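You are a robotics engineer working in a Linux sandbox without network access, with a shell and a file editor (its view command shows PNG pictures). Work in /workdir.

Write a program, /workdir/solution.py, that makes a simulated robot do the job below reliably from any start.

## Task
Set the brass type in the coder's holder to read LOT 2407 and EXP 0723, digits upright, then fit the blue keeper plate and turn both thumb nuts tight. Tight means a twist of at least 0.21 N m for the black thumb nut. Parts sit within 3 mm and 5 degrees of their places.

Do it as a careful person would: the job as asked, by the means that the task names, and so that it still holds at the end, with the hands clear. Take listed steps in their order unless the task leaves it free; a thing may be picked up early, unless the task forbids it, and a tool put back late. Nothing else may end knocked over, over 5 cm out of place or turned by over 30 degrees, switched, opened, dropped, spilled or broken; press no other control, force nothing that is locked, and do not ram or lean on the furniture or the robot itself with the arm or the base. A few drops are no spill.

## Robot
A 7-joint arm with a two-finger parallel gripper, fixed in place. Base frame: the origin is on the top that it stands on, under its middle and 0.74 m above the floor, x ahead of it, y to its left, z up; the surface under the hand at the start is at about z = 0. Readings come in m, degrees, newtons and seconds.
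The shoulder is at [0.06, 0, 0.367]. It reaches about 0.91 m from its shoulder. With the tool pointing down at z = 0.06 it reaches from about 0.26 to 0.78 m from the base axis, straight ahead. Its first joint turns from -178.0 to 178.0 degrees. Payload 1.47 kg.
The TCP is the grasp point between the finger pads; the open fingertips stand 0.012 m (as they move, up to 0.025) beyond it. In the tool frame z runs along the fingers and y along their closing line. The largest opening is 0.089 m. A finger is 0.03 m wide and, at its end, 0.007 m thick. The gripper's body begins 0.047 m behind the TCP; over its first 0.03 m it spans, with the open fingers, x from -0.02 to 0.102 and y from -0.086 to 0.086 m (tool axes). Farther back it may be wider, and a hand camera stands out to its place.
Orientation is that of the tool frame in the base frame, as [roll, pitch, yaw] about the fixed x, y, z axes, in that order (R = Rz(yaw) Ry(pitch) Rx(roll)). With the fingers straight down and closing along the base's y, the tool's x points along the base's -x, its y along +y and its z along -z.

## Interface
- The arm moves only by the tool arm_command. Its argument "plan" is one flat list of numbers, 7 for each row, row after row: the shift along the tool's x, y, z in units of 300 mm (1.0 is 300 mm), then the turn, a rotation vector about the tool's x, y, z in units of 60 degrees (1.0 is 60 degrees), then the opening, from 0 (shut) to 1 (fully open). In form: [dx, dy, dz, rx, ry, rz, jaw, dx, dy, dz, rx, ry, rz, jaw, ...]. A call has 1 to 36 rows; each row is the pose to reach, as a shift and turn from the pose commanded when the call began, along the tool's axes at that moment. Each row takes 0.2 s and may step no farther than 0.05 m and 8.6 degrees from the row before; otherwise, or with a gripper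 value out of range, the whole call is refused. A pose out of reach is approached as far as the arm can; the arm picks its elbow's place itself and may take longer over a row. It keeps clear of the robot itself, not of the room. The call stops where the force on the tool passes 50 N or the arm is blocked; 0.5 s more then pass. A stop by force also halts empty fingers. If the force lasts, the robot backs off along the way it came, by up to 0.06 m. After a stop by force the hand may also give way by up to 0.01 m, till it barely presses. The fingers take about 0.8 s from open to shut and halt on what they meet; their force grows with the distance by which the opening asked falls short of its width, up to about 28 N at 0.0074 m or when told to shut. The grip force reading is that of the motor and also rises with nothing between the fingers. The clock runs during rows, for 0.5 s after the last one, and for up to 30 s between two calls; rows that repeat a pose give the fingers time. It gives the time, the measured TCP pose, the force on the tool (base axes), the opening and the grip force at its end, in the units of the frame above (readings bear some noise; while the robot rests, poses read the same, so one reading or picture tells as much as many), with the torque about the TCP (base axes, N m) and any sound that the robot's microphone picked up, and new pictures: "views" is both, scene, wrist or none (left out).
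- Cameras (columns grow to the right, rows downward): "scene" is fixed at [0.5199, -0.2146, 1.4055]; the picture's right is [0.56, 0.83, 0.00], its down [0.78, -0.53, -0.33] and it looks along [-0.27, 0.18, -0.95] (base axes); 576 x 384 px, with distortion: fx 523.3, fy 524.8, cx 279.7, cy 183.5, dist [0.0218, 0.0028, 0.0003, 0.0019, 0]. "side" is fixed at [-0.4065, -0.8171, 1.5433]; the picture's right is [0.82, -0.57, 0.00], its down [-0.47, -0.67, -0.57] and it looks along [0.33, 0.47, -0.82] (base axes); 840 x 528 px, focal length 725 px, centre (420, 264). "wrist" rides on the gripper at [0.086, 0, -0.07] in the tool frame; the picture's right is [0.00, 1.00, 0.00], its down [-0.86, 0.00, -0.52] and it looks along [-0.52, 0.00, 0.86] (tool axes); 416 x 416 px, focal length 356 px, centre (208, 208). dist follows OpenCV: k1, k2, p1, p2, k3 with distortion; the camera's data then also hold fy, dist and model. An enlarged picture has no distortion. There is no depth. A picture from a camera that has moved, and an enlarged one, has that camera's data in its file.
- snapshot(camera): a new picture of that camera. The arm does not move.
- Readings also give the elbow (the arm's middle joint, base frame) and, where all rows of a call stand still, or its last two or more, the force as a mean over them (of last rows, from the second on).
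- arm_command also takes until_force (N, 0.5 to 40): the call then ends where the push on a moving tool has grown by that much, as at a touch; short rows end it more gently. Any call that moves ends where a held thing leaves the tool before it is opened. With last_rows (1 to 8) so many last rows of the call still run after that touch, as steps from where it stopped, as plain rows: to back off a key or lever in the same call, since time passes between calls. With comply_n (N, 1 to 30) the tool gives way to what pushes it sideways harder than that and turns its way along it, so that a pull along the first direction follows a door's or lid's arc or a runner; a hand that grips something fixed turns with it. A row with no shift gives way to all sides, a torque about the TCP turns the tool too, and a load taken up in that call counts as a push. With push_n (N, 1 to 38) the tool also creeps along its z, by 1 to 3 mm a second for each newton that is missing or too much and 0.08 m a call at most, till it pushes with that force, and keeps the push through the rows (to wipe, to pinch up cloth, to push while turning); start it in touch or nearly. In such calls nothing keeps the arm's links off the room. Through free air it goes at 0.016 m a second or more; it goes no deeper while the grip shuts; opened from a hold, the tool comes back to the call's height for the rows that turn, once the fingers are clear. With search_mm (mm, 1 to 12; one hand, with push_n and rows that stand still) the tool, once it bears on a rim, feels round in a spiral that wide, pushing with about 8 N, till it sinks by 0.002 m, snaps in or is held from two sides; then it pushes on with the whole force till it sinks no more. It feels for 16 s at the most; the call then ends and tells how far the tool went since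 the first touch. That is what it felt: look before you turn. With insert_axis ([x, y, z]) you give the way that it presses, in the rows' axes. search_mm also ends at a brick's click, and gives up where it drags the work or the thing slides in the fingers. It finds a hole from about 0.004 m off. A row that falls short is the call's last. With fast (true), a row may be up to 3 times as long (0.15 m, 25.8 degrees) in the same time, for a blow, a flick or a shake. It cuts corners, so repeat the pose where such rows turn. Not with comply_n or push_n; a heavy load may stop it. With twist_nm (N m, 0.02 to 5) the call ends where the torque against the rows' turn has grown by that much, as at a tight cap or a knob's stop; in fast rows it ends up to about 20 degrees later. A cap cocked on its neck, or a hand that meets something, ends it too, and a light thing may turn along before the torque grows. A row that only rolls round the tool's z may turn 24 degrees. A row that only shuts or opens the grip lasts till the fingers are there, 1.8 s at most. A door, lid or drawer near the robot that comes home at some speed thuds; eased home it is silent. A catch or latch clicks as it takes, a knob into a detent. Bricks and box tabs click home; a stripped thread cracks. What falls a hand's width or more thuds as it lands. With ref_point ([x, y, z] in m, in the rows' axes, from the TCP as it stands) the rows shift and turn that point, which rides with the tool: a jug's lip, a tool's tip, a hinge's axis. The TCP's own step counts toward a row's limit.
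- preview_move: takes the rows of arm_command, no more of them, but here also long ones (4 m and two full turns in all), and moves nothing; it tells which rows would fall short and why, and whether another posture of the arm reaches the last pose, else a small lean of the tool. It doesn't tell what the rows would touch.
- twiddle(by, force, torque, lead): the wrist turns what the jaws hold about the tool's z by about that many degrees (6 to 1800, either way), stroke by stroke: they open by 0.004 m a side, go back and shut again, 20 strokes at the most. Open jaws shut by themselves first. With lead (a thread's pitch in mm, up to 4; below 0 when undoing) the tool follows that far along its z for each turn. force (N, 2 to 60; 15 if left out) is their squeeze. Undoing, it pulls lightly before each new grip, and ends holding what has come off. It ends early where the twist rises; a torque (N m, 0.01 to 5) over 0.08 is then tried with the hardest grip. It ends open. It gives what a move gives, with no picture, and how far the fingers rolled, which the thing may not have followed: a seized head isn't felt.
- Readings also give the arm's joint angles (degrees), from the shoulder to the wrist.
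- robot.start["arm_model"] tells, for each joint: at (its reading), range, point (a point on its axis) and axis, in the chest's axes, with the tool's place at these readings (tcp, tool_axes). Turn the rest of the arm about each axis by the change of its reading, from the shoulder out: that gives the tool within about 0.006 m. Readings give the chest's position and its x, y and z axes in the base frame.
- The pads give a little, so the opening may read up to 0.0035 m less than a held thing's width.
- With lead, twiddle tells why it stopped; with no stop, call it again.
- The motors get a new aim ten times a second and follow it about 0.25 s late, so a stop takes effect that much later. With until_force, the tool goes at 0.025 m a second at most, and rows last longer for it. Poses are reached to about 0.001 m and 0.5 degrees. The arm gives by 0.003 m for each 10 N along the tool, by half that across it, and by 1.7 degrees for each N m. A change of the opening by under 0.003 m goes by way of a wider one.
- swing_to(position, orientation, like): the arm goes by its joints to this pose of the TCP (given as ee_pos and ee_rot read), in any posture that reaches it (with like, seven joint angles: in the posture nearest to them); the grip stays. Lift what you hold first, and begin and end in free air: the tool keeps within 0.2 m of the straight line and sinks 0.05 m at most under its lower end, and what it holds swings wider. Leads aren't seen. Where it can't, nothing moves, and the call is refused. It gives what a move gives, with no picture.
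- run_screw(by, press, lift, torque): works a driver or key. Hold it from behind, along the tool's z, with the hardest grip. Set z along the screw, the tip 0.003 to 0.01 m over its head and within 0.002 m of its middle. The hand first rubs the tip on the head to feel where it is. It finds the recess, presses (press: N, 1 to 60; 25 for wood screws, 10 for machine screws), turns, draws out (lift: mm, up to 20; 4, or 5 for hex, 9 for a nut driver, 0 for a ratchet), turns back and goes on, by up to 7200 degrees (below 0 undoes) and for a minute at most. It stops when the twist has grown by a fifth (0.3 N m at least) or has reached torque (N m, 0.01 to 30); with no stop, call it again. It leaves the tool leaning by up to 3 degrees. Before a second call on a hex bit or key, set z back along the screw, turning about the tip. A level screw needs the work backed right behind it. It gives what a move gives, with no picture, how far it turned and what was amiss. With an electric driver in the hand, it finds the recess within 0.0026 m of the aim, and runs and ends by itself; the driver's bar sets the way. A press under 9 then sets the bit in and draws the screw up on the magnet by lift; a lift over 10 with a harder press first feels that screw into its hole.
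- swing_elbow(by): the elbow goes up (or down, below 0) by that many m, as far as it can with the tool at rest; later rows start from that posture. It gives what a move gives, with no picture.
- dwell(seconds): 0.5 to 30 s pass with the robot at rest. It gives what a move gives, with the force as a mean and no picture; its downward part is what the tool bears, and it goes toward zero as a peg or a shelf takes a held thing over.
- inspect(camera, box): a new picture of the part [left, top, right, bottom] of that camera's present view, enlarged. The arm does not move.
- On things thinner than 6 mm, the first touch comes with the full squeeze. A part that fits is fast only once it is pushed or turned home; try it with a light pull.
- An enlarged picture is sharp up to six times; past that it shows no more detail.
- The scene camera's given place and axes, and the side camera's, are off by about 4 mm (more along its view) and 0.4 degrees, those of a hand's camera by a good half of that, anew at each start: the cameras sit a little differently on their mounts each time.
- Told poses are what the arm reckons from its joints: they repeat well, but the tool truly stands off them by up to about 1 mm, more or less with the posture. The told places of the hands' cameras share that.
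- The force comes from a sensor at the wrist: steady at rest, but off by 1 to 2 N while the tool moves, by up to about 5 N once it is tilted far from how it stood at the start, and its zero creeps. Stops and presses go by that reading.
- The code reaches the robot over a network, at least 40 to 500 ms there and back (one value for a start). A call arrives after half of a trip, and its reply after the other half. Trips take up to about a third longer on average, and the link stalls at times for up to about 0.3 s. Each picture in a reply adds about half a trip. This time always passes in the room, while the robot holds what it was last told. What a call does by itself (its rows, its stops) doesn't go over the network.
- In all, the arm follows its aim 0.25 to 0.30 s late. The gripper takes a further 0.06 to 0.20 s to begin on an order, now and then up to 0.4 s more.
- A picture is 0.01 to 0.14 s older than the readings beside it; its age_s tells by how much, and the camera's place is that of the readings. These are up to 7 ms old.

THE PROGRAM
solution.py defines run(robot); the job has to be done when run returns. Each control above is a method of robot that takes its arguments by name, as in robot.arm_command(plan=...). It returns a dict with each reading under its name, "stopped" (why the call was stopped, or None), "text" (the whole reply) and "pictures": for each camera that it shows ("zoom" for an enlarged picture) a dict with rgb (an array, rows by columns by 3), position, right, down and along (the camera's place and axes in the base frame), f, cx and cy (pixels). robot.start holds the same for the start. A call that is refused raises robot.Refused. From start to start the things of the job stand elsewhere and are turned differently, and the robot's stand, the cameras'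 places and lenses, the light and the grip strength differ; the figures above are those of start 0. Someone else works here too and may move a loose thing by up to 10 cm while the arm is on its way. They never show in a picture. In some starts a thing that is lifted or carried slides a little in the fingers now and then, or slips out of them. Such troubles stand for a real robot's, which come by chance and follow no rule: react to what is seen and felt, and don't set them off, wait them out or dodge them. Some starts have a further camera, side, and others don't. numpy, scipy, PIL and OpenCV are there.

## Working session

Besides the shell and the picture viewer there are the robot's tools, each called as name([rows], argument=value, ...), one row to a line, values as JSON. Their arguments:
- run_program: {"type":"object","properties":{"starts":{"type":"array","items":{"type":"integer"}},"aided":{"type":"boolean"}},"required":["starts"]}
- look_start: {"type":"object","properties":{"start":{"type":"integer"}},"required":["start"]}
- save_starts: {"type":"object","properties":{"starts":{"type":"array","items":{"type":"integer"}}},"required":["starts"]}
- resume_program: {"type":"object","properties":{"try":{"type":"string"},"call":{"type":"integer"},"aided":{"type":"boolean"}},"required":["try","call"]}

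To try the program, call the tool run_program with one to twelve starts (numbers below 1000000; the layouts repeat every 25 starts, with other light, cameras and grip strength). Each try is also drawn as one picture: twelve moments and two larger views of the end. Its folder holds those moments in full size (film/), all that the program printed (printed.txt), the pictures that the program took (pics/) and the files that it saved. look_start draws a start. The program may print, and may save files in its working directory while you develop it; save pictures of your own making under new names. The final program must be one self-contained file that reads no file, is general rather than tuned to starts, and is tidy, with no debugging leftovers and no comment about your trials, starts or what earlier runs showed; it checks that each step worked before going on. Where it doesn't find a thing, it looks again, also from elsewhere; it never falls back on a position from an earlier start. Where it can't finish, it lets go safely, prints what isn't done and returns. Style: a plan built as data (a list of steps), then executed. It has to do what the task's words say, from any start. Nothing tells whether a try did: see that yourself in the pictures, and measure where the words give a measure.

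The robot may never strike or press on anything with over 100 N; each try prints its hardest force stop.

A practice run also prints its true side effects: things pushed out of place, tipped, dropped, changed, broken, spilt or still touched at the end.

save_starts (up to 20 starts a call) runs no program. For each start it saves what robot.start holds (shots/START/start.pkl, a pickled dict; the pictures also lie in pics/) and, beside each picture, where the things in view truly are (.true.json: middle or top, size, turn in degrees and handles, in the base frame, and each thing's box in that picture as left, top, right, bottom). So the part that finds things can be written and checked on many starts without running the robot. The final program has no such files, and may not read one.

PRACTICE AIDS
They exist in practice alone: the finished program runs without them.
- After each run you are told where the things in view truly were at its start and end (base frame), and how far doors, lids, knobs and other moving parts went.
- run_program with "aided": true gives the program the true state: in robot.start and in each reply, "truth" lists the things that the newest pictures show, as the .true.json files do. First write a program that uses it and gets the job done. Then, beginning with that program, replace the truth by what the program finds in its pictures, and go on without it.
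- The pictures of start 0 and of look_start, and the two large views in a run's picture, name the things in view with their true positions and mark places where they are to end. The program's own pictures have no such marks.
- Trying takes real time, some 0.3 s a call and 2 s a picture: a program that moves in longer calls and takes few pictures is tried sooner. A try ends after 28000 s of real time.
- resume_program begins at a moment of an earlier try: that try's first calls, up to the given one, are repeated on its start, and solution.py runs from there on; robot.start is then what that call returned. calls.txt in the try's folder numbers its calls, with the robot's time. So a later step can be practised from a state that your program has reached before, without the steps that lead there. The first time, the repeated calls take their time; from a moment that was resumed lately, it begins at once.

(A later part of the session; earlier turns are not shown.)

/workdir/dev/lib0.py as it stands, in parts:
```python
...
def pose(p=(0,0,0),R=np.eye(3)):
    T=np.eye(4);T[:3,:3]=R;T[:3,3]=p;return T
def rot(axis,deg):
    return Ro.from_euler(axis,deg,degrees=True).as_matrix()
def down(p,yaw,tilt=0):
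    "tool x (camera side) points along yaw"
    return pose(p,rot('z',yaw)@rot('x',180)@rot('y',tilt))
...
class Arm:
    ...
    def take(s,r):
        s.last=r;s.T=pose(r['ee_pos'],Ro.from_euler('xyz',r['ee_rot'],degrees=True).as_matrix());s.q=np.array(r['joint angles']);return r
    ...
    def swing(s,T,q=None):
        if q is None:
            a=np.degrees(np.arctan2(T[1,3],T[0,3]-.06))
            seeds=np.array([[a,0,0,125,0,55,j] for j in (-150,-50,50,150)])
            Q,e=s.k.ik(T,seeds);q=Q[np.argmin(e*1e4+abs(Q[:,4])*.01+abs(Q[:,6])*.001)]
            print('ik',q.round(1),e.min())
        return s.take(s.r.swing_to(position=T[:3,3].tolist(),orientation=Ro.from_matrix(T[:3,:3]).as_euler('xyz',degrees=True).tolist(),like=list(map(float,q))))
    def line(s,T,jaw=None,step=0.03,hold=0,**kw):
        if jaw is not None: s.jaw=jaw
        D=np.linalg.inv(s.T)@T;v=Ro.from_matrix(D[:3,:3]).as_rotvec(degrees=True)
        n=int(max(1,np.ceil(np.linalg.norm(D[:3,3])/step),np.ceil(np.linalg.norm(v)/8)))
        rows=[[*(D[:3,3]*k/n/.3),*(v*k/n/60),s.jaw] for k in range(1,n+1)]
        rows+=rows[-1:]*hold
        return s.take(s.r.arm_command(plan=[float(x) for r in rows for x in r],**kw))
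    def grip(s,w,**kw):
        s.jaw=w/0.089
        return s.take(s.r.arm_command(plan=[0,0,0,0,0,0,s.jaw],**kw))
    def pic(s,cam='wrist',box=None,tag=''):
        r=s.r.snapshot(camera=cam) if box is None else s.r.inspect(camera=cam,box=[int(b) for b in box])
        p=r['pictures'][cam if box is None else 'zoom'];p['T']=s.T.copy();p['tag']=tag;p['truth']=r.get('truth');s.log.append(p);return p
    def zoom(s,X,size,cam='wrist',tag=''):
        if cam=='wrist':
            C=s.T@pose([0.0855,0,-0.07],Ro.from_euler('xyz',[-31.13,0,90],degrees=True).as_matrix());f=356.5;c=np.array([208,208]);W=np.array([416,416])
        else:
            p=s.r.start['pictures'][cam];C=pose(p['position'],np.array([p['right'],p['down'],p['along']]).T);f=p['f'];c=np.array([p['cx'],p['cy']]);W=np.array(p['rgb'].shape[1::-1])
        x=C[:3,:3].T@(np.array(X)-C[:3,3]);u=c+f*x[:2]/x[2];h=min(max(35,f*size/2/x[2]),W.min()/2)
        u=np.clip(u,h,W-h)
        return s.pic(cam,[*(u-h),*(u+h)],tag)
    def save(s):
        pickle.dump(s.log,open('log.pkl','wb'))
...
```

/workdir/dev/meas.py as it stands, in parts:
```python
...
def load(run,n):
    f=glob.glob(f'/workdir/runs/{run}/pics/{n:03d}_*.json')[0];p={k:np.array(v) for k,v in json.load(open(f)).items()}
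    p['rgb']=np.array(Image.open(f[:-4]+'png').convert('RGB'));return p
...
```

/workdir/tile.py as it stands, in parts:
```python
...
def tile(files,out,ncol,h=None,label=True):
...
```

```bash
cd /workdir && cat dev/lib0.py dev/meas.py dev/ov.py dev/e2.py tile.py
```

```text
import numpy as np, cv2, pickle, time
from scipy.spatial.transform import Rotation as Ro
np.set_printoptions(precision=4,suppress=True,linewidth=200)
def pose(p=(0,0,0),R=np.eye(3)):
    T=np.eye(4);T[:3,:3]=R;T[:3,3]=p;return T
def rot(axis,deg):
    return Ro.from_euler(axis,deg,degrees=True).as_matrix()
def down(p,yaw,tilt=0):
    "tool x (camera side) points along yaw"
    return pose(p,rot('z',yaw)@rot('x',180)@rot('y',tilt))
class Kin:
    def __init__(s,start):
        m=start['arm_model'];c=np.array(start['chest position'])
        s.P=np.array(m['point'])+c;s.A=np.array(m['axis']);s.A/=np.linalg.norm(s.A,axis=1)[:,None]
        s.at=np.array(m['at']);s.lo,s.hi=np.array(m['range']).T
        s.T=pose(np.array(m['tcp'])+c,np.array(m['tool_axes']).T)
    def fk(s,q):
        q=np.atleast_2d(q);n=len(q);R=np.tile(np.eye(3),(n,1,1));t=np.zeros((n,3));P=[];A=[]
        for i in range(7):
            P.append(R@s.P[i]+t);A.append(R@s.A[i])
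            r=Ro.from_rotvec(np.radians(q[:,i]-s.at[i])[:,None]*s.A[i]).as_matrix()
            t=t+np.einsum('nij,nj->ni',R,s.P[i]-r@s.P[i]);R=R@r
        T=np.tile(np.eye(4),(n,1,1));T[:,:3,:3]=R;T[:,:3,3]=t
        return T@s.T,np.stack(P,1),np.stack(A,1)
    def ik(s,T,q,it=60,pull=0.2):
        q=np.atleast_2d(q).astype(float).copy()
        for k in range(it):
            F,P,A=s.fk(q)
            e=np.hstack([T[...,:3,3]-F[:,:3,3],0.3*Ro.from_matrix(T[...,:3,:3]@F[:,:3,:3].transpose(0,2,1)).as_rotvec()])
            J=np.concatenate([np.cross(A,F[:,None,:3,3]-P),0.3*A],2).transpose(0,2,1)
            Ji=J.transpose(0,2,1)@np.linalg.inv(J@J.transpose(0,2,1)+1e-4*np.eye(6))
            z=np.zeros_like(q);z[:,2]=-np.radians(q[:,2])*(pull if k<it-10 else 0)
            d=z+np.einsum('nij,nj->ni',Ji,e-np.einsum('nij,nj->ni',J,z))
            d/=np.maximum(1,np.abs(d).max(1)/0.3)[:,None]
            q=np.clip(q+np.degrees(d),s.lo+1,s.hi-1)
        return q,np.linalg.norm(e,axis=1)
class Arm:
    def __init__(s,robot):
        s.r=robot;s.k=Kin(robot.start);s.take(robot.start);s.jaw=1;s.log=[]
    def take(s,r):
        s.last=r;s.T=pose(r['ee_pos'],Ro.from_euler('xyz',r['ee_rot'],degrees=True).as_matrix());s.q=np.array(r['joint angles']);return r
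    def show(s,tag=''):
        r=s.last;print(tag,'t',r['time_s'],r['ee_pos'],r['ee_rot'],'q',r['joint angles'],'F',r['ft_force'],r['torque'],'w',r['gripper_width'],r['grip_force'],r['stopped'],[l for l in r['text'].split('\n') if l.split(':')[0] not in ('time_s','ee_pos','ee_rot','ft_force','torque','gripper_width','grip_force','joint angles','elbow','chest position','chest axes')])
    def swing(s,T,q=None):
        if q is None:
            a=np.degrees(np.arctan2(T[1,3],T[0,3]-.06))
            seeds=np.array([[a,0,0,125,0,55,j] for j in (-150,-50,50,150)])
            Q,e=s.k.ik(T,seeds);q=Q[np.argmin(e*1e4+abs(Q[:,4])*.01+abs(Q[:,6])*.001)]
            print('ik',q.round(1),e.min())
        return s.take(s.r.swing_to(position=T[:3,3].tolist(),orientation=Ro.from_matrix(T[:3,:3]).as_euler('xyz',degrees=True).tolist(),like=list(map(float,q))))
    def line(s,T,jaw=None,step=0.03,hold=0,**kw):
        if jaw is not None: s.jaw=jaw
        D=np.linalg.inv(s.T)@T;v=Ro.from_matrix(D[:3,:3]).as_rotvec(degrees=True)
        n=int(max(1,np.ceil(np.linalg.norm(D[:3,3])/step),np.ceil(np.linalg.norm(v)/8)))
        rows=[[*(D[:3,3]*k/n/.3),*(v*k/n/60),s.jaw] for k in range(1,n+1)]
        rows+=rows[-1:]*hold
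        return s.take(s.r.arm_command(plan=[float(x) for r in rows for x in r],**kw))
    def grip(s,w,**kw):
        s.jaw=w/0.089
        return s.take(s.r.arm_command(plan=[0,0,0,0,0,0,s.jaw],**kw))
    def pic(s,cam='wrist',box=None,tag=''):
        r=s.r.snapshot(camera=cam) if box is None else s.r.inspect(camera=cam,box=[int(b) for b in box])
        p=r['pictures'][cam if box is None else 'zoom'];p['T']=s.T.copy();p['tag']=tag;p['truth']=r.get('truth');s.log.append(p);return p
    def zoom(s,X,size,cam='wrist',tag=''):
        if cam=='wrist':
            C=s.T@pose([0.0855,0,-0.07],Ro.from_euler('xyz',[-31.13,0,90],degrees=True).as_matrix());f=356.5;c=np.array([208,208]);W=np.array([416,416])
        else:
            p=s.r.start['pictures'][cam];C=pose(p['position'],np.array([p['right'],p['down'],p['along']]).T);f=p['f'];c=np.array([p['cx'],p['cy']]);W=np.array(p['rgb'].shape[1::-1])
        x=C[:3,:3].T@(np.array(X)-C[:3,3]);u=c+f*x[:2]/x[2];h=min(max(35,f*size/2/x[2]),W.min()/2)
        u=np.clip(u,h,W-h)
        return s.pic(cam,[*(u-h),*(u+h)],tag)
    def save(s):
        pickle.dump(s.log,open('log.pkl','wb'))
def viewpose(X,dist,yaw,tilt=0):
    "tool pose whose camera axis goes through X"
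    T=down([0,0,0],yaw,tilt);c=np.array([0.0855,0,-0.07])+dist*np.array([-0.517,0,0.856])
    T[:3,3]=np.array(X)-T[:3,:3]@c;return T
def project(p,X):
    x=(np.array(X)-p['position'])@np.array([p['right'],p['down'],p['along']]).T
    return np.stack([p['cx']+p['f']*x[...,0]/x[...,2],p['cy']+p.get('fy',p['f'])*x[...,1]/x[...,2]],-1)
def ray(p,u):
    u=np.array(u,float);d=np.stack([(u[...,0]-p['cx'])/p['f'],(u[...,1]-p['cy'])/p.get('fy',p['f']),np.ones(u.shape[:-1])],-1)
    return d@np.array([p['right'],p['down'],p['along']])
def onplane(p,u,z):
    d=ray(p,u);return p['position']+d*((z-p['position'][2])/d[...,2])[...,None]
import sys,json,glob;sys.path.insert(0,'/workdir/dev')
from lib0 import *
from scipy.optimize import least_squares
from scipy import ndimage as ndi
from PIL import Image
def load(run,n):
    f=glob.glob(f'/workdir/runs/{run}/pics/{n:03d}_*.json')[0];p={k:np.array(v) for k,v in json.load(open(f)).items()}
    p['rgb']=np.array(Image.open(f[:-4]+'png').convert('RGB'));return p
def corr(p,d):
    R=np.array([p['right'],p['down'],p['along']]).T;q=dict(p)
    q['position']=p['position']+R@d[:3];R=R@Ro.from_rotvec(d[3:6]).as_matrix();q['right'],q['down'],q['along']=R.T;return q
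def rect(cx,cy,w,h,z,n=6,m=0.7):
    t=np.linspace(-m,m,n);P=[];N=[]
    for s in(-1,1):
        P+=[[cx+s*w/2,cy+a*h/2,z] for a in t];N+=[[s,0,0]]*n
        P+=[[cx+a*w/2,cy+s*h/2,z] for a in t];N+=[[0,s,0]]*n
    return np.array(P),np.array(N,float)
def search(p,img,X,N,rng,sign=1):
    u=project(p,X);t=project(p,X+1e-4*np.cross(N,[0,0,1]))-u;n=np.stack([t[:,1],-t[:,0]],1);n/=np.linalg.norm(n,axis=1)[:,None]
    dn=((project(p,X+1e-3*N)-u)*n).sum(1);n*=np.sign(dn)[:,None]
    s=np.linspace(-1,1,41)[None]*rng*1e3*abs(dn)[:,None]
    pts=u[:,None]+s[...,None]*n[:,None]
    v=ndi.map_coordinates(img,[pts[...,1]-.5,pts[...,0]-.5],order=1,cval=np.nan)
    g=np.gradient(v,axis=1);g=g*sign if sign else abs(g);ok=np.isfinite(g).all(1);g=np.nan_to_num(g);k=np.clip(g.argmax(1),1,39);i=np.arange(len(k))
    a,b,c=g[i,k-1],g[i,k],g[i,k+1];o=np.clip(.5*(a-c)/(a-2*b+c-1e-9),-1,1)
    return u+(s[i,k]+o*(s[:,1]-s[:,0]))[:,None]*n,n,ok&(k>1)&(k<39)
def ortho(p,T,z,w,h,res):
    xs=(np.arange(int(w/res))+.5)*res-w/2;ys=h/2-(np.arange(int(h/res))+.5)*res
    X=np.stack(np.broadcast_arrays(xs[None],ys[:,None],z),-1)@T[:3,:3].T+T[:3,3];u=project(p,X)-.5
    return cv2.remap(p['rgb'],u[...,0].astype('f4'),u[...,1].astype('f4'),cv2.INTER_CUBIC)
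def tri(ps,us):
    A=np.zeros((3,3));b=np.zeros(3)
    for p,u in zip(ps,us):
        d=ray(p,u);d/=np.linalg.norm(d);M=np.eye(3)-np.outer(d,d);A+=M;b+=M@p['position']
    return np.linalg.solve(A,b)
if __name__=='__main__':
    P=[load('005_start1',n) for n in (6,7,8,12,13,14,18,19,20,23,24,25,29,30,31)]
    G=[ndi.gaussian_filter(p['rgb'].mean(2),1) for p in P]
    def model(x):
        T=pose([x[0],x[1],x[2]],rot('z',x[3]));pitch,row,w,h,L,W=x[4:10]
        R=[rect((i-1.5)*pitch,s*row/2,w,h,0) for i in range(4) for s in(-1,1)]+[rect(0,0,L,W,0,30,.95)]
        return np.vstack([r[0] for r in R])@T[:3,:3].T+T[:3,3],np.vstack([r[1] for r in R])@T[:3,:3].T
    x=np.array([.5852,-.1928,.03,-45.3,.018,.048,.015,.021,.18,.084,-.0015,0,0,0,0,0])
    for rng in (.002,.002,.0015,.001,.001):
        X,N=model(x);obs=[search(corr(p,x[10:]),g,X,N,rng) for p,g in zip(P,G)]
        def res(x):
            X,_=model(x);return np.concatenate([((project(corr(p,x[10:]),X)-u)*n).sum(1)[ok] for p,(u,n,ok) in zip(P,obs)])
        r=least_squares(res,x,loss='cauchy',f_scale=rng*1000,x_scale=[.001]*3+[1]+[.001]*12);x=r.x
        print(x[:4],x[4:10]*1e3,x[10:13]*1e3,np.degrees(x[13:]),np.median(abs(r.fun)))
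    X,N=model(x)
    for p,(u,n,ok) in zip(P,obs):
        e=((project(corr(p,x[10:]),X)-u)*n).sum(1)[ok];print(np.linalg.lstsq(n[ok][abs(e)<2],e[abs(e)<2])[0].round(2),end='')
    pickle.dump(x,open('/workdir/dev/x1.pkl','wb'))
from meas import load,project,Image,pickle
import sys;sys.path.insert(0,'/workdir');from tile import tile
exec(''.join(open(f'/workdir/src/{n}.py').read() for n in ('a_head','b_geom','c_kin')))
def drawbox(im,p,B,col=(255,0,0)):
    for C in corners(B):
        u=project(p,C)
        for i in range(8):
            for b in (1,2,4):
                if not i&b: cv2.line(im,tuple(u[i].astype(int)),tuple(u[i|b].astype(int)),col,1,cv2.LINE_AA)
if __name__=='__main__':
    ims=[]
    for n,yaw,w in ((33,204,.089),(45,114,.02)):
        p=load('005_start1',n);im=p['rgb'].copy();T=flat(.45,-.45,.15,yaw)@turn('x',180)
        drawbox(im,p,moved(T,hand_boxes(w)));ims.append(cv2.resize(im[100:500,200:600],None,fx=2,fy=2,interpolation=cv2.INTER_CUBIC))
    for s,cam in ((0,'side'),(3,'side'),(10,'scene'),(18,'scene')):
        d=pickle.load(open(f'/workdir/shots/{s}/start.pkl','rb'));p=d['pictures'][cam];im=p['rgb'].copy();k=Kinematics(d)
        T,M,r=k.balls(d['joint angles'])
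        for m,rr in zip(M[0],r):
            cv2.circle(im,tuple(project(p,m).astype(int)),int(rr*p['f']/((m-p['position'])@p['along'])),(255,0,0),1,cv2.LINE_AA)
        drawbox(im,p,STAND,(0,200,0));drawbox(im,p,COLUMN,(0,0,255))
        ims.append(cv2.resize(im,(800,520)))
    A=np.hstack(ims[:2]);B=np.vstack([np.hstack(ims[2:4]),np.hstack(ims[4:6])])
    Image.fromarray(np.vstack([A,B])).save('/workdir/pics/t.png')
def run(robot):
    a=Arm(robot)
    a.line(pose(a.T[:3,3]*[1,1,0]+[0,0,0.40],a.T[:3,:3]))
    az=np.degrees(np.arctan2(a.T[1,3],a.T[0,3]-.06))
    A=[-90,-60,-30,0,30,60,90]
    if az>0:A=A[::-1]
    seen=set()
    for az in A:
        T=down([0,0,0],az+192,16);c=np.array([.06+.26*np.cos(np.radians(az)),.26*np.sin(np.radians(az)),.62])
        T[:3,3]=c-T[:3,:3]@[.0855,0,-.07]
        try: a.swing(T)
        except robot.Refused as e: print(az,e);continue
        p=a.pic(tag='wide')
        for t in p['truth']:
            k=(t['name'],tuple(t['centre']));u=project(p,t['centre'])
            if k in seen or abs(u[0]-208)>135 or 'lea' in t['name'] or 'tray' in t['name']:continue
            seen.add(k);a.zoom(t['centre'],0.22 if 'plate' in t['name'] else 0.05,tag=t['name'])
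    a.zoom([0,0,.4],.9,'side','arm')
    a.log[-1]['q']=a.q
    a.save()
import sys,numpy as np
from PIL import Image,ImageDraw
def tile(files,out,ncol,h=None,label=True):
    ims=[Image.open(f).convert('RGB') if isinstance(f,str) else Image.fromarray(f) for f in files]
    if h: ims=[i.resize((int(i.width*h/i.height),h),Image.LANCZOS) for i in ims]
    W=max(i.width for i in ims);H=max(i.height for i in ims)
    nr=(len(ims)+ncol-1)//ncol
    M=Image.new('RGB',(W*ncol,H*nr))
    for k,i in enumerate(ims):
        M.paste(i,((k%ncol)*W,(k//ncol)*H))
        if label and isinstance(files[k],str): ImageDraw.Draw(M).text(((k%ncol)*W+3,(k//ncol)*H+3),files[k].split('/')[-1],fill=(255,0,0))
    M.save(out)
if __name__=='__main__':
    tile(sys.argv[4:],sys.argv[1],int(sys.argv[2]),int(sys.argv[3]) or None)
```

```bash
cd /workdir && python3 - <<'E'
import pickle,numpy as np
from tile import tile
L=pickle.load(open('runs/007_start18/log.pkl','rb'))
W=[p['rgb'] for p in L if p['tag']=='wide'][1:]
tile(W,'pics/t.png',3,416)
Z=[p['rgb'] for p in L if p['tag'] not in('wide','arm')]
tile(Z,'pics/t2.png',5,260)
print([p['tag'] for p in L])
import json
print(json.dumps(json.load(open('shots/0/pics/000_scene.true.json')))[:2500])
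E
```

```text
['wide', 'blue keeper plate', 'black thumb nut', 'black thumb nut', 'wide', 'brass number seven', 'wide', 'brass number three', 'wide', 'brass number zero', 'brass number zero', 'brass number two', 'brass number seven', 'wide', 'brass number two', 'brass number four', 'wide', 'wide', 'arm']
{"time_s": 0.0, "things": [{"name": "brass number zero", "centre": [0.384, 0.064, 0.018], "size": [0.014, 0.02, 0.036], "yaw": 18.0, "tilt": 0, "foot_top_z": [0.0, 0.036], "box": [331, 251, 341, 261]}, {"name": "brass number zero", "centre": [0.428, 0.217, 0.018], "size": [0.014, 0.02, 0.036], "yaw": 39.0, "tilt": 0, "foot_top_z": [0.0, 0.036], "box": [388, 233, 396, 243]}, {"name": "brass number two", "centre": [0.387, 0.276, 0.018], "size": [0.014, 0.02, 0.036], "yaw": 99.0, "tilt": 0, "foot_top_z": [0.0, 0.036], "box": [394, 209, 404, 220]}, {"name": "brass number two", "centre": [0.398, 0.136, 0.018], "size": [0.014, 0.02, 0.036], "yaw": 70.0, "tilt": 0, "foot_top_z": [0.0, 0.036], "box": [357, 240, 365, 251]}, {"name": "brass number three", "centre": [0.298, 0.241, 0.022], "size": [0.014, 0.02, 0.036], "yaw": 91.0, "tilt": 0, "foot_top_z": [0.004, 0.04], "box": [365, 189, 374, 200]}, {"name": "brass number four", "centre": [0.371, 0.018, 0.018], "size": [0.014, 0.02, 0.036], "yaw": -76.0, "tilt": 0, "foot_top_z": [0.0, 0.036], "box": [315, 256, 324, 266]}, {"name": "brass number seven", "centre": [0.168, 0.359, 0.018], "size": [0.014, 0.02, 0.036], "yaw": 137.0, "tilt": 0, "foot_top_z": [0.0, 0.036], "box": [370, 132, 378, 142]}, {"name": "brass number seven", "centre": [0.122, 0.355, 0.018], "size": [0.014, 0.02, 0.036], "yaw": 85.0, "tilt": 0, "foot_top_z": [0.0, 0.036], "box": [359, 121, 368, 132]}, {"name": "blue keeper plate", "centre": [0.36, -0.331, 0.02], "size":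 [0.176, 0.08, 0.04], "yaw": -76.0, "tilt": 0, "foot_top_z": [0.0, 0.04], "box": [171, 298, 234, 373]}, {"name": "black thumb nut", "centre": [0.382, -0.034, 0.01], "size": [0.03, 0.03, 0.02], "yaw": -38.0, "tilt": 0, "foot_top_z": [0.0, 0.021], "box": [301, 270, 312, 282]}, {"name": "black thumb nut", "centre": [0.106, -0.317, 0.01], "size": [0.03, 0.03, 0.02], "yaw": -41.0, "tilt": 0, "foot_top_z": [0.0, 0.021], "box": [155, 245, 167, 256]}, {"name": "leaflet", "centre": [0.55, -0.032, 0.133], "size": [0.42, 0.193, 0.265], "yaw": -90.0, "tilt": 0, "foot_top_z": [0.0, 0.265], "box": [257, 255, 453, 386]}]}
```

View /workdir/pics/t.png

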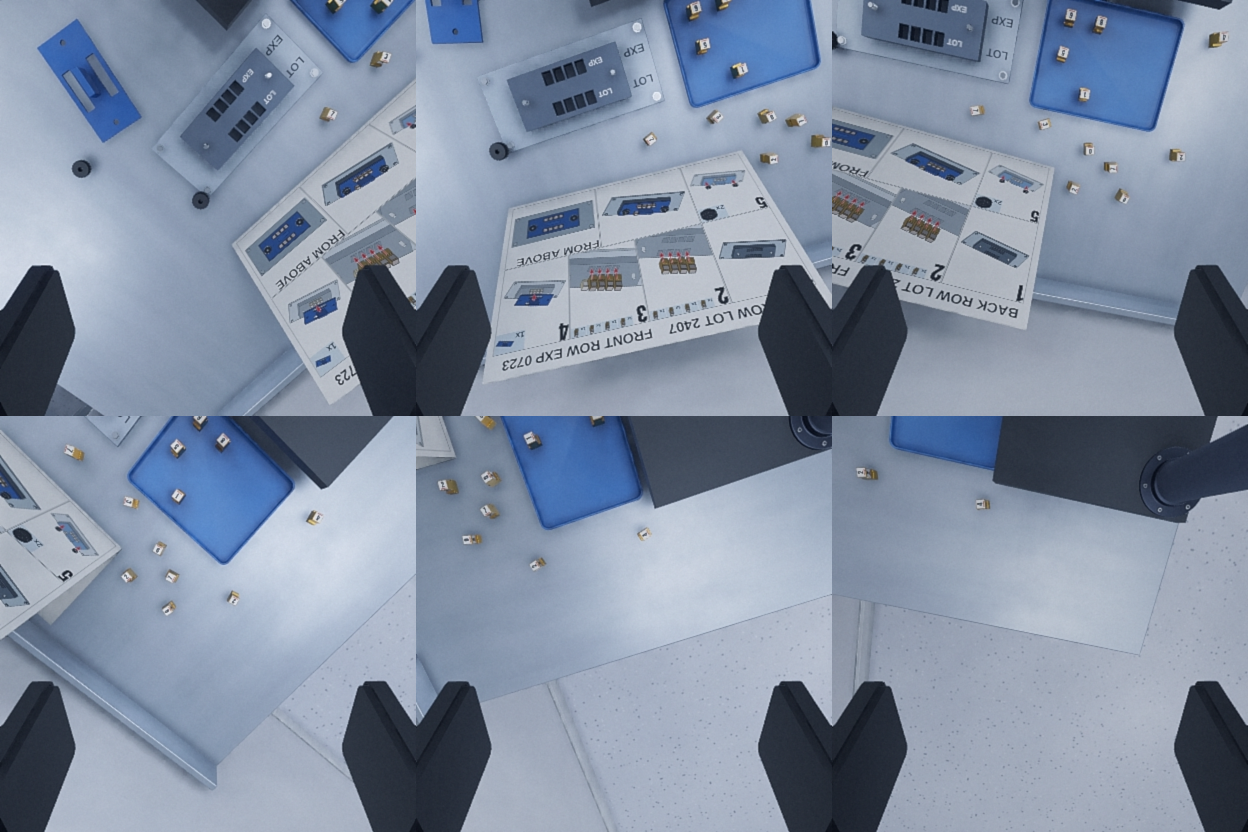

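View /workdir/pics/t2.png

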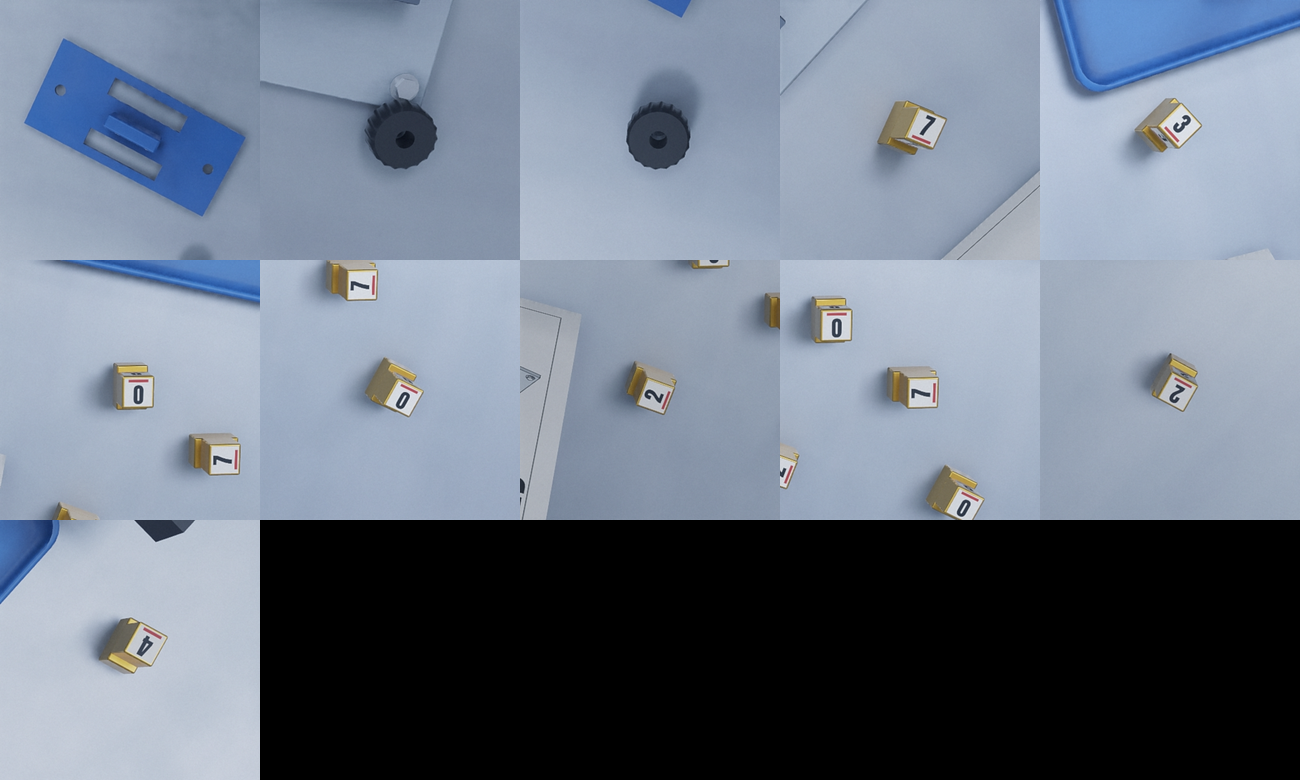

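```bash
cd /workdir && python3 - <<'E'
import json,pickle,numpy as np
S={}
for c in ('scene','side','wrist'):
    try:
        for t in json.load(open(f'shots/1/pics/000_{c}.true.json'))['things']: S[(t['name'],tuple(t['centre']))]=t
    except Exception as e: print(e)
for k,t in S.items(): print(k,t['yaw'],t['tilt'])
print(pickle.load(open('dev/x1.pkl','rb')))
d=pickle.load(open('shots/1/start.pkl','rb'));print(d['ee_pos'],d['ee_rot'],d['joint angles'])
E
python3 tile.py pics/t.png 2 520 shots/1/pics/000_scene.png runs/005_start1/pics/054_zoom.png runs/005_start1/pics/057_zoom.png runs/005_start1/pics/007_zoom.png
```

```text
('brass number zero', (0.255, 0.053, 0.018)) -46.0 0
('brass number zero', (0.619, -0.072, 0.018)) 99.0 0
('brass number two', (0.461, 0.146, 0.018)) 95.0 0
('brass number two', (0.438, 0.244, 0.018)) 111.0 0
('brass number three', (0.255, -0.055, 0.018)) -81.0 0
('brass number four', (0.479, -0.029, 0.022)) -135.0 0
('brass number seven', (0.351, 0.096, 0.022)) 131.0 0
('brass number seven', (0.447, -0.259, 0.018)) 63.0 0
('blue keeper plate', (0.765, -0.407, 0.02)) 138.0 0
('black thumb nut', (0.621, -0.476, 0.01)) -163.0 0
('black thumb nut', (0.551, -0.487, 0.01)) -12.0 0
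('brass number five', (0.434, -0.038, 0.022)) -50.0 0
('brass number one', (0.438, 0.031, 0.022)) -41.0 0
('brass number six', (0.397, -0.075, 0.022)) -45.0 0
('brass number eight', (0.365, -0.042, 0.022)) -47.0 0
('blue type tray', (0.385, 0.011, 0.007)) -45.0 0
[ 5.84548982e-01 -1.93569463e-01  2.93982609e-02 -4.41534707e+01
  1.79369303e-02  4.77512858e-02  1.52234368e-02  2.11494569e-02
  1.78685339e-01  8.34797911e-02 -2.72596390e-03 -8.19148638e-04
  1.45421633e-03  2.90756877e-03  5.31636496e-03 -1.78980578e-02]
[0.4628, -0.0135, 0.3317] [-180.0, 0.0, -179.9] [86.0, 60.5, -113.8, 124.9, 52.8, 90.4, 134.6]
```

View /workdir/pics/t.png

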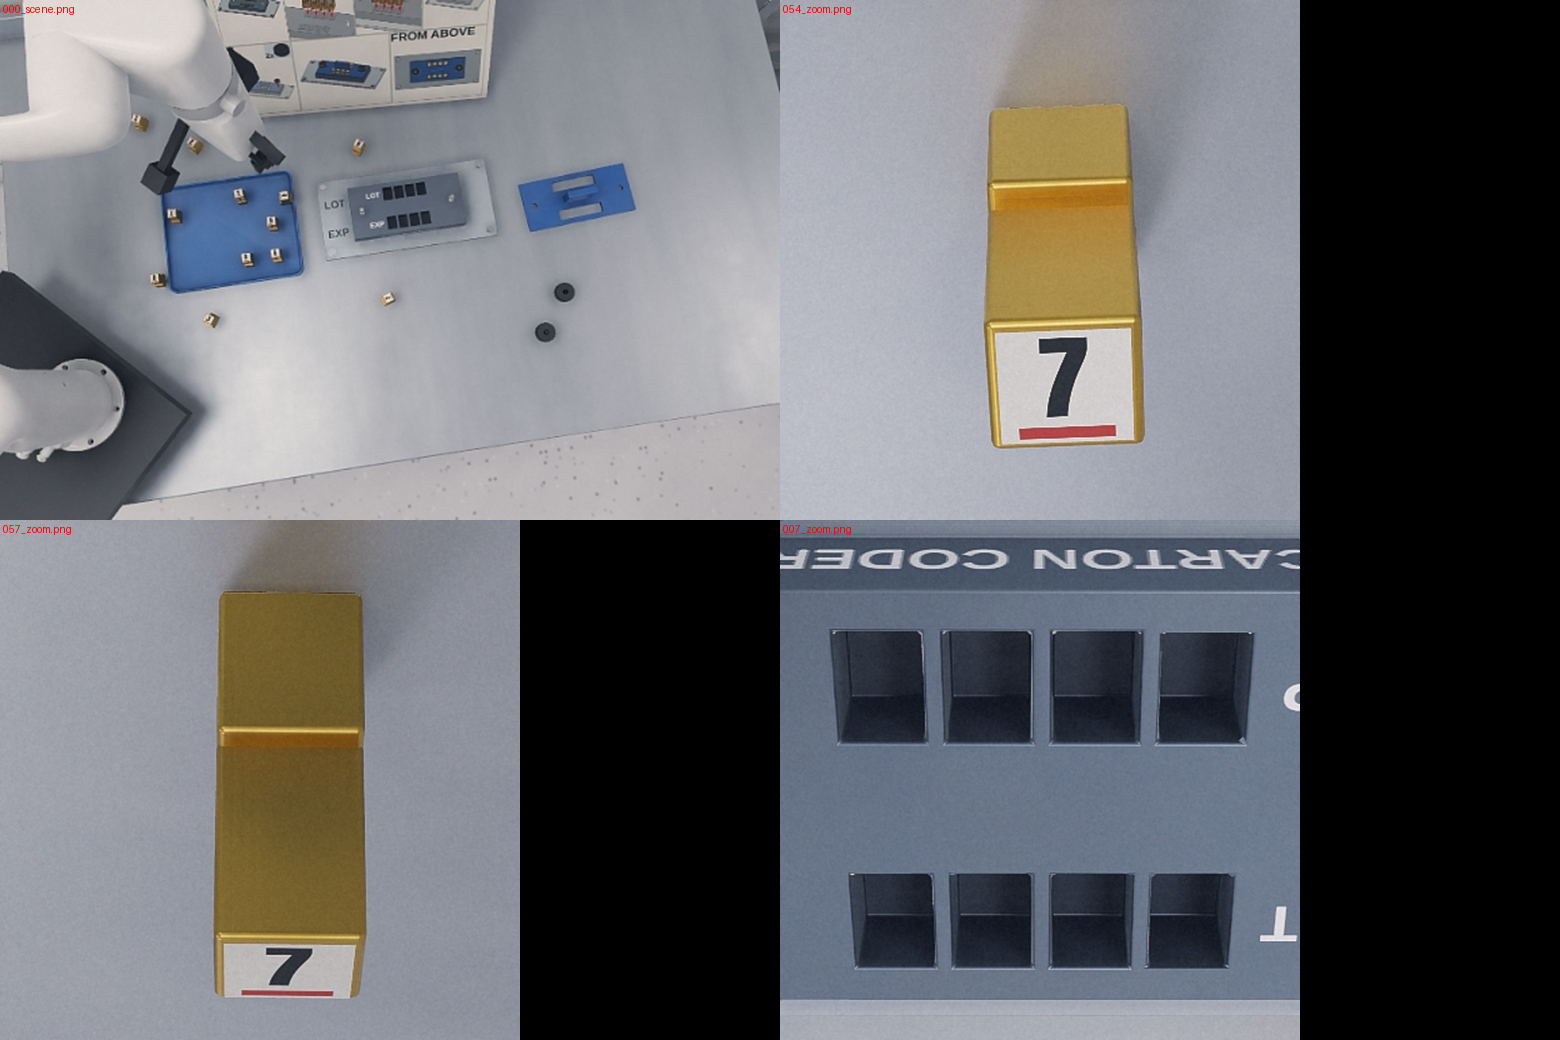

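```bash
cd /workdir && cat > dev/e3.py <<'E'
def run(robot):
    a=Arm(robot)
    def sh(tag):
        r=a.last;print(tag,r['time_s'],r['ee_pos'],r['ee_rot'],'F',r['ft_force'],r['torque'],'w',r['gripper_width'],r['grip_force'],r['stopped'],[l for l in r['text'].split('\n') if l.split(':')[0] not in ('time_s','ee_pos','ee_rot','ft_force','torque','gripper_width','grip_force','joint angles','elbow','chest position','chest axes','mean force') and 'joints allow' not in l])
    def up(T,z): return pose([0,0,z])@T
    H=pose([0.5845,-0.1936,0],rot('z',-44.5))
    P=pose([0.447,-0.259,0],rot('z',63))
    G=down([0.0075,0,0.046],0)
    a.swing(up(P@G,0.25));a.swing(up(P@G,0.06));a.grip(0.03)
    a.zoom(P[:3,3]+[0,0,.025],0.06)
    a.line(P@G,step=0.015,until_force=8);sh('down')
    a.grip(0);sh('shut')
    a.line(up(P@G,0.08));sh('lift')
    a.zoom((a.T@[-.0075,0,.025,1])[:3],0.05)
    a.pic()
    S=H@pose([0.027,0.024,0.014])
    a.swing(up(S@G,0.07));sh('over')
    a.line(up(S@G,0.019));sh('hover')
    a.zoom((a.T@[-.0075,0,.03,1])[:3],0.07)
    a.line(up(S@G,-0.004),step=0.002,until_force=5);sh('insert')
    a.zoom((a.T@[-.0075,0,.025,1])[:3],0.07)
    a.grip(0.028);sh('open')
    a.line(up(a.T,0.06));sh('up')
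    a.zoom(S[:3,3]+[0,0,.025],0.06)
    # plate
    P=pose([0.765,-0.407,0],rot('z',-42))
    G=down([0,0,0.02],0,25)@pose([0,0,-0.022])
    a.line(up(a.T,0.1))
    a.swing(up(P@G,0.08));sh('over plate')
    a.zoom(P[:3,3],0.2)
    a.line(P@G,step=0.015,until_force=8);sh('down')
    a.grip(0);sh('shut')
    a.line(up(P@G,0.09));sh('lift')
    a.pic()
    S=H@pose([0,0,0.03])
    a.swing(up(S@G,0.07));sh('over')
    a.line(up(S@G,0.024));sh('hover')
    a.pic()
    a.line(up(S@G,-0.004),step=0.002,until_force=6);sh('insert')
    a.pic()
    a.grip(0.028);sh('open')
    a.line(up(a.T,0.12));sh('up')
    a.zoom(S[:3,3],0.2)
    # nut
    P=pose([0.551,-0.487,0],rot('z',-44.5))
    G=down([0,0,0.007+0.0235],0)
    a.grip(0.046)
    a.swing(up(P@G,0.08));sh('over nut')
    a.line(P@G,step=0.015,until_force=8);sh('down')
    a.grip(0);sh('shut')
    a.line(up(P@G,0.1));sh('lift')
    a.zoom((a.T@[0,0,.02,1])[:3],0.06)
    S=H@pose([0.072,0,0.035])
    a.swing(up(S@G,0.05));sh('over')
    a.line(up(S@G,0.016));sh('hover')
    a.zoom((a.T@[0,0,.025,1])[:3],0.07)
    a.line(up(S@G,-0.004),step=0.002,until_force=5);sh('insert')
    a.zoom((a.T@[0,0,.025,1])[:3],0.07)
    for k in range(3):
        a.take(robot.twiddle(by=720,lead=1.25,torque=0.3));sh('tw')
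        a.zoom((a.T@[0,0,.025,1])[:3],0.07)
    a.jaw=0.046/0.089
    a.line(up(a.T,0.1));sh('up')
    a.save()
E
cat dev/lib0.py dev/e3.py > solution.py
```

```text
(no output)
```

run_program(starts=[1])

```text
start 1: the program ran to its end; ended at 216 s after 50 calls; force stops 0; side effects: none; picture: runs/008_start1/film.png
truly, at the start (base frame, m): brass number zero middle [0.255, 0.053, 0.018], turned -46.0 degrees; brass number zero middle [0.619, -0.072, 0.018], turned 99.0 degrees; brass number two middle [0.461, 0.146, 0.018], turned 95.0 degrees; brass number two middle [0.438, 0.244, 0.018], turned 111.0 degrees; brass number three middle [0.255, -0.055, 0.018], turned -81.0 degrees; brass number four middle [0.479, -0.029, 0.022], turned -135.0 degrees; brass number seven middle [0.351, 0.096, 0.022], turned 131.0 degrees; brass number seven middle [0.447, -0.259, 0.018], turned 63.0 degrees; blue keeper plate middle [0.765, -0.407, 0.02], turned 138.0 degrees; black thumb nut middle [0.621, -0.476, 0.01], turned -163.0 degrees; black thumb nut middle [0.551, -0.487, 0.01], turned -12.0 degrees; brass number five middle [0.434, -0.038, 0.022], turned -50.0 degrees; brass number one middle [0.438, 0.031, 0.022], turned -41.0 degrees; brass number six middle [0.397, -0.075, 0.022], turned -45.0 degrees; brass number eight middle [0.365, -0.042, 0.022], turned -47.0 degrees; blue type tray middle [0.385, 0.011, 0.007], turned -45.0 degrees
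truly, at the end (base frame, m): brass number zero middle [0.255, 0.053, 0.018], turned -46.0 degrees; brass number zero middle [0.619, -0.072, 0.018], turned 99.0 degrees; brass number two middle [0.461, 0.146, 0.018], turned 95.0 degrees; brass number two middle [0.438, 0.244, 0.018], turned 111.0 degrees; brass number three middle [0.255, -0.055, 0.018], turned -81.0 degrees; brass number four middle [0.479, -0.029, 0.022], turned -135.0 degrees; brass number seven middle [0.351, 0.096, 0.022], turned 131.0 degrees; brass number seven middle [0.62, -0.196, 0.032], turned -45.0 degrees; blue keeper plate middle [0.584, -0.194, 0.05], turned 135.0 degrees; black thumb nut middle [0.621, -0.476, 0.01], turned -163.0 degrees; black thumb nut middle [0.634, -0.245, 0.047], turned -9.0 degrees; leaflet middle [0.751, 0.031, 0.133], turned -48.0 degrees; brass number five middle [0.434, -0.038, 0.022], turned -50.0 degrees; brass number six middle [0.397, -0.075, 0.022], turned -45.0 degrees; brass number eight middle [0.365, -0.042, 0.022], turned -47.0 degrees; brass number one middle [0.438, 0.031, 0.022], turned -41.0 degrees
012 26.0 None []
insert 39.0 [0.5778, -0.1876, 0.0838] [-179.8, -25.4, -44.8] F [-0.3, -0.4, -2.7] [0.06, -0.05, 0.04] w 0.012 26.2 stopped in row 8: the force on the tool changed by as much as was asked; the commanded pose now lies on the row's line, as far along as the tool got ["stopped in row 8: the force on the tool changed by as much as was asked; the commanded pose now lies on the row's line, as far along as the tool got"]
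open 40.4 [0.5778, -0.1877, 0.0838] [-179.7, -24.9, -44.8] F [-0.5, -0.1, -0.2] [0.0, -0.09, 0.03] w 0.0276 0.1 None []
up 42.6 [0.5785, -0.187, 0.2026] [-179.7, -24.9, -44.8] F [-0.1, -0.4, -0.4] [0.03, -0.06, 0.02] w 0.0276 0.1 None []
ik [-44.8  60.7   0.1  60.   -0.1  59.4  -0.2] 2.24944961549332e-16
over nut 46.2 [0.5513, -0.4865, 0.1098] [180.0, -0.1, -44.4] F [-0.8, 0.1, -0.1] [-0.02, -0.11, -0.01] w 0.0456 0.1 None []
down 50.0 [0.5505, -0.4874, 0.0307] [179.9, -0.2, -44.4] F [0.1, -0.1, 0.1] [0.01, 0.0, 0.0] w 0.0456 0.0 None []
shut 51.2 [0.5508, -0.4871, 0.0306] [180.0, 0.3, -44.4] F [-0.3, -0.3, 0.4] [0.04, -0.05, 0.0] w 0.03 25.5 None []
lift 52.6 [0.55, -0.4868, 0.1306] [179.9, 0.0, -44.6] F [0.0, 0.0, -0.6] [0.0, -0.01, 0.0] w 0.03 26.0 None []
ik [-23.   45.1   0.1  87.5  -0.1  47.4  21.6] 2.1067355429975862e-16
over 54.9 [0.6355, -0.2451, 0.1162] [-180.0, 0.0, -44.6] F [-0.4, -0.2, -0.2] [0.02, -0.07, -0.01] w 0.03 25.7 None []
hover 56.7 [0.6362, -0.2428, 0.0808] [179.9, 0.0, -44.6] F [-0.3, -0.1, -0.2] [0.02, -0.05, 0.0] w 0.03 25.7 None []
insert 58.7 [0.637, -0.2433, 0.0753] [179.9, 0.0, -44.6] F [-0.3, 0.0, 0.6] [0.0, -0.02, -0.01] w 0.03 25.6 stopped in row 6: the force on the tool changed by as much as was asked; the commanded pose now lies on the row's line, as far along as the tool got ["stopped in row 6: the force on the tool changed by as much as was asked; the commanded pose now lies on the row's line, as far along as the tool got"]
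tw 109.8 [0.6351, -0.2454, 0.0714] [179.9, -0.2, -45.0] F [-0.1, 0.0, 0.3] [0.01, -0.04, -0.01] w 0.0449 0.1 None ['fingers rolled: 720.0', 'strokes: 6']
tw 161.1 [0.6349, -0.2454, 0.0691] [179.5, -0.2, -45.4] F [-0.4, -0.3, 0.2] [0.05, -0.08, -0.01] w 0.0449 0.2 None ['fingers rolled: 720.0', 'strokes: 6']
tw 213.9 [0.634, -0.2444, 0.0662] [179.1, -0.1, -45.3] F [-0.6, 0.4, 0.4] [-0.06, -0.09, -0.01] w 0.0449 0.0 None ['fingers rolled: 720.0', 'strokes: 6']
up 215.5 [0.6331, -0.244, 0.1658] [179.2, -0.3, -45.3] F [-0.6, 0.4, -0.3] [-0.06, -0.1, -0.01] w 0.0456 0.0 None []
```

```bash
cd /workdir && cut -c1-170 runs/008_start1/printed.txt | head -24; python3 tile.py pics/t.png 5 310 runs/008_start1/pics/*_{zoom,wrist}.png; ls runs/008_start1/pics
```

```text
ik [-32.9   0.9   0.  121.2   0.   57.9 -95.9] 1.941313435057267e-16
ik [-33.   22.2   0.1 129.8  -0.1  28.  -95.8] 5.571835017192026e-16
down 11.3 [0.4502, -0.2523, 0.0459] [-179.9, 0.0, 62.9] F [-0.1, 0.0, 0.0] [0.0, -0.02, 0.0] w 0.03 0.0 None []
shut 12.5 [0.4502, -0.2523, 0.0459] [-179.9, 0.0, 62.9] F [0.0, 0.0, 0.2] [0.02, 0.01, 0.0] w 0.014 25.9 None []
lift 13.8 [0.4496, -0.252, 0.1258] [-179.8, 0.0, 62.9] F [-0.2, 0.2, -0.6] [-0.01, -0.05, -0.01] w 0.014 26.3 None []
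ik [-19.6  39.1   0.1  95.4  -0.   45.5  25. ] 1.654685737380105e-16
over 17.1 [0.6259, -0.2007, 0.1295] [180.0, 0.2, -44.3] F [-0.2, -0.1, -0.5] [0.02, -0.03, -0.01] w 0.014 25.8 None []
hover 18.2 [0.6264, -0.2011, 0.079] [180.0, 0.0, -44.8] F [0.0, -0.1, -0.6] [0.01, -0.01, 0.0] w 0.014 26.2 None []
insert 19.6 [0.6259, -0.2011, 0.0779] [180.0, 0.1, -44.8] F [-0.8, -0.1, 0.1] [0.02, -0.03, -0.01] w 0.014 26.2 stopped in row 4: the force on the tool changed by as much
open 20.9 [0.6258, -0.2011, 0.0779] [180.0, 0.1, -44.8] F [-0.2, -0.2, 0.2] [0.02, -0.04, -0.01] w 0.0283 0.1 None []
up 22.1 [0.6254, -0.2, 0.1377] [180.0, 0.1, -44.8] F [-0.1, -0.1, 0.0] [0.02, -0.01, 0.0] w 0.0279 0.0 None []
ik [-28.   72.4  -2.   45.6  -6.4  37.8  18.1] 2.3954945785390106e-16
over plate 25.6 [0.7574, -0.4011, 0.1195] [179.7, -24.8, -42.1] F [-0.2, -0.2, -0.6] [-0.01, -0.09, 0.03] w 0.0279 0.0 None []
down 29.5 [0.7588, -0.4008, 0.0403] [-179.7, -24.9, -41.8] F [0.1, 0.0, -0.3] [-0.04, -0.01, -0.01] w 0.0279 0.1 None []
shut 30.7 [0.7587, -0.4005, 0.0396] [-179.8, -24.9, -41.7] F [-0.8, 0.5, -0.1] [-0.16, -0.15, 0.02] w 0.012 25.9 None []
lift 32.9 [0.7579, -0.4008, 0.1307] [-179.6, -25.3, -42.3] F [-0.1, -0.1, -2.7] [0.01, -0.03, 0.01] w 0.012 25.9 None []
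ik [  9.2  27.  -27.5 129.8  -7.7   4.1  38.7] 1.6488635185712344e-16
over 35.5 [0.578, -0.1868, 0.1403] [179.8, -25.0, -44.3] F [-0.1, -0.3, -2.8] [0.03, -0.02, 0.02] w 0.012 25.4 None []
hover 36.6 [0.5783, -0.1874, 0.0938] [-179.8, -24.9, -44.7] F [0.1, -0.4, -2.4] [0.06, 0.01, 0.01] w 0.012 26.0 None []
insert 39.0 [0.5778, -0.1876, 0.0838] [-179.8, -25.4, -44.8] F [-0.3, -0.4, -2.7] [0.06, -0.05, 0.04] w 0.012 26.2 stopped in row 8: the force on the tool changed by as m
open 40.4 [0.5778, -0.1877, 0.0838] [-179.7, -24.9, -44.8] F [-0.5, -0.1, -0.2] [0.0, -0.09, 0.03] w 0.0276 0.1 None []
up 42.6 [0.5785, -0.187, 0.2026] [-179.7, -24.9, -44.8] F [-0.1, -0.4, -0.4] [0.03, -0.06, 0.02] w 0.0276 0.1 None []
ik [-44.8  60.7   0.1  60.   -0.1  59.4  -0.2] 2.24944961549332e-16
over nut 46.2 [0.5513, -0.4865, 0.1098] [180.0, -0.1, -44.4] F [-0.8, 0.1, -0.1] [-0.02, -0.11, -0.01] w 0.0456 0.1 None []
000_scene.json
000_scene.png
000_side.json
000_side.png
000_wrist.json
000_wrist.png
005_zoom.json
005_zoom.png
010_zoom.json
010_zoom.png
011_wrist.json
011_wrist.png
015_zoom.json
015_zoom.png
017_zoom.json
017_zoom.png
020_zoom.json
020_zoom.png
024_zoom.json
024_zoom.png
029_wrist.json
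029_wrist.png
033_wrist.json
033_wrist.png
035_wrist.json
035_wrist.png
039_zoom.json
039_zoom.png
046_zoom.json
046_zoom.png
050_zoom.json
050_zoom.png
052_zoom.json
052_zoom.png
055_zoom.json
055_zoom.png
058_zoom.json
058_zoom.png
061_zoom.json
061_zoom.png
```

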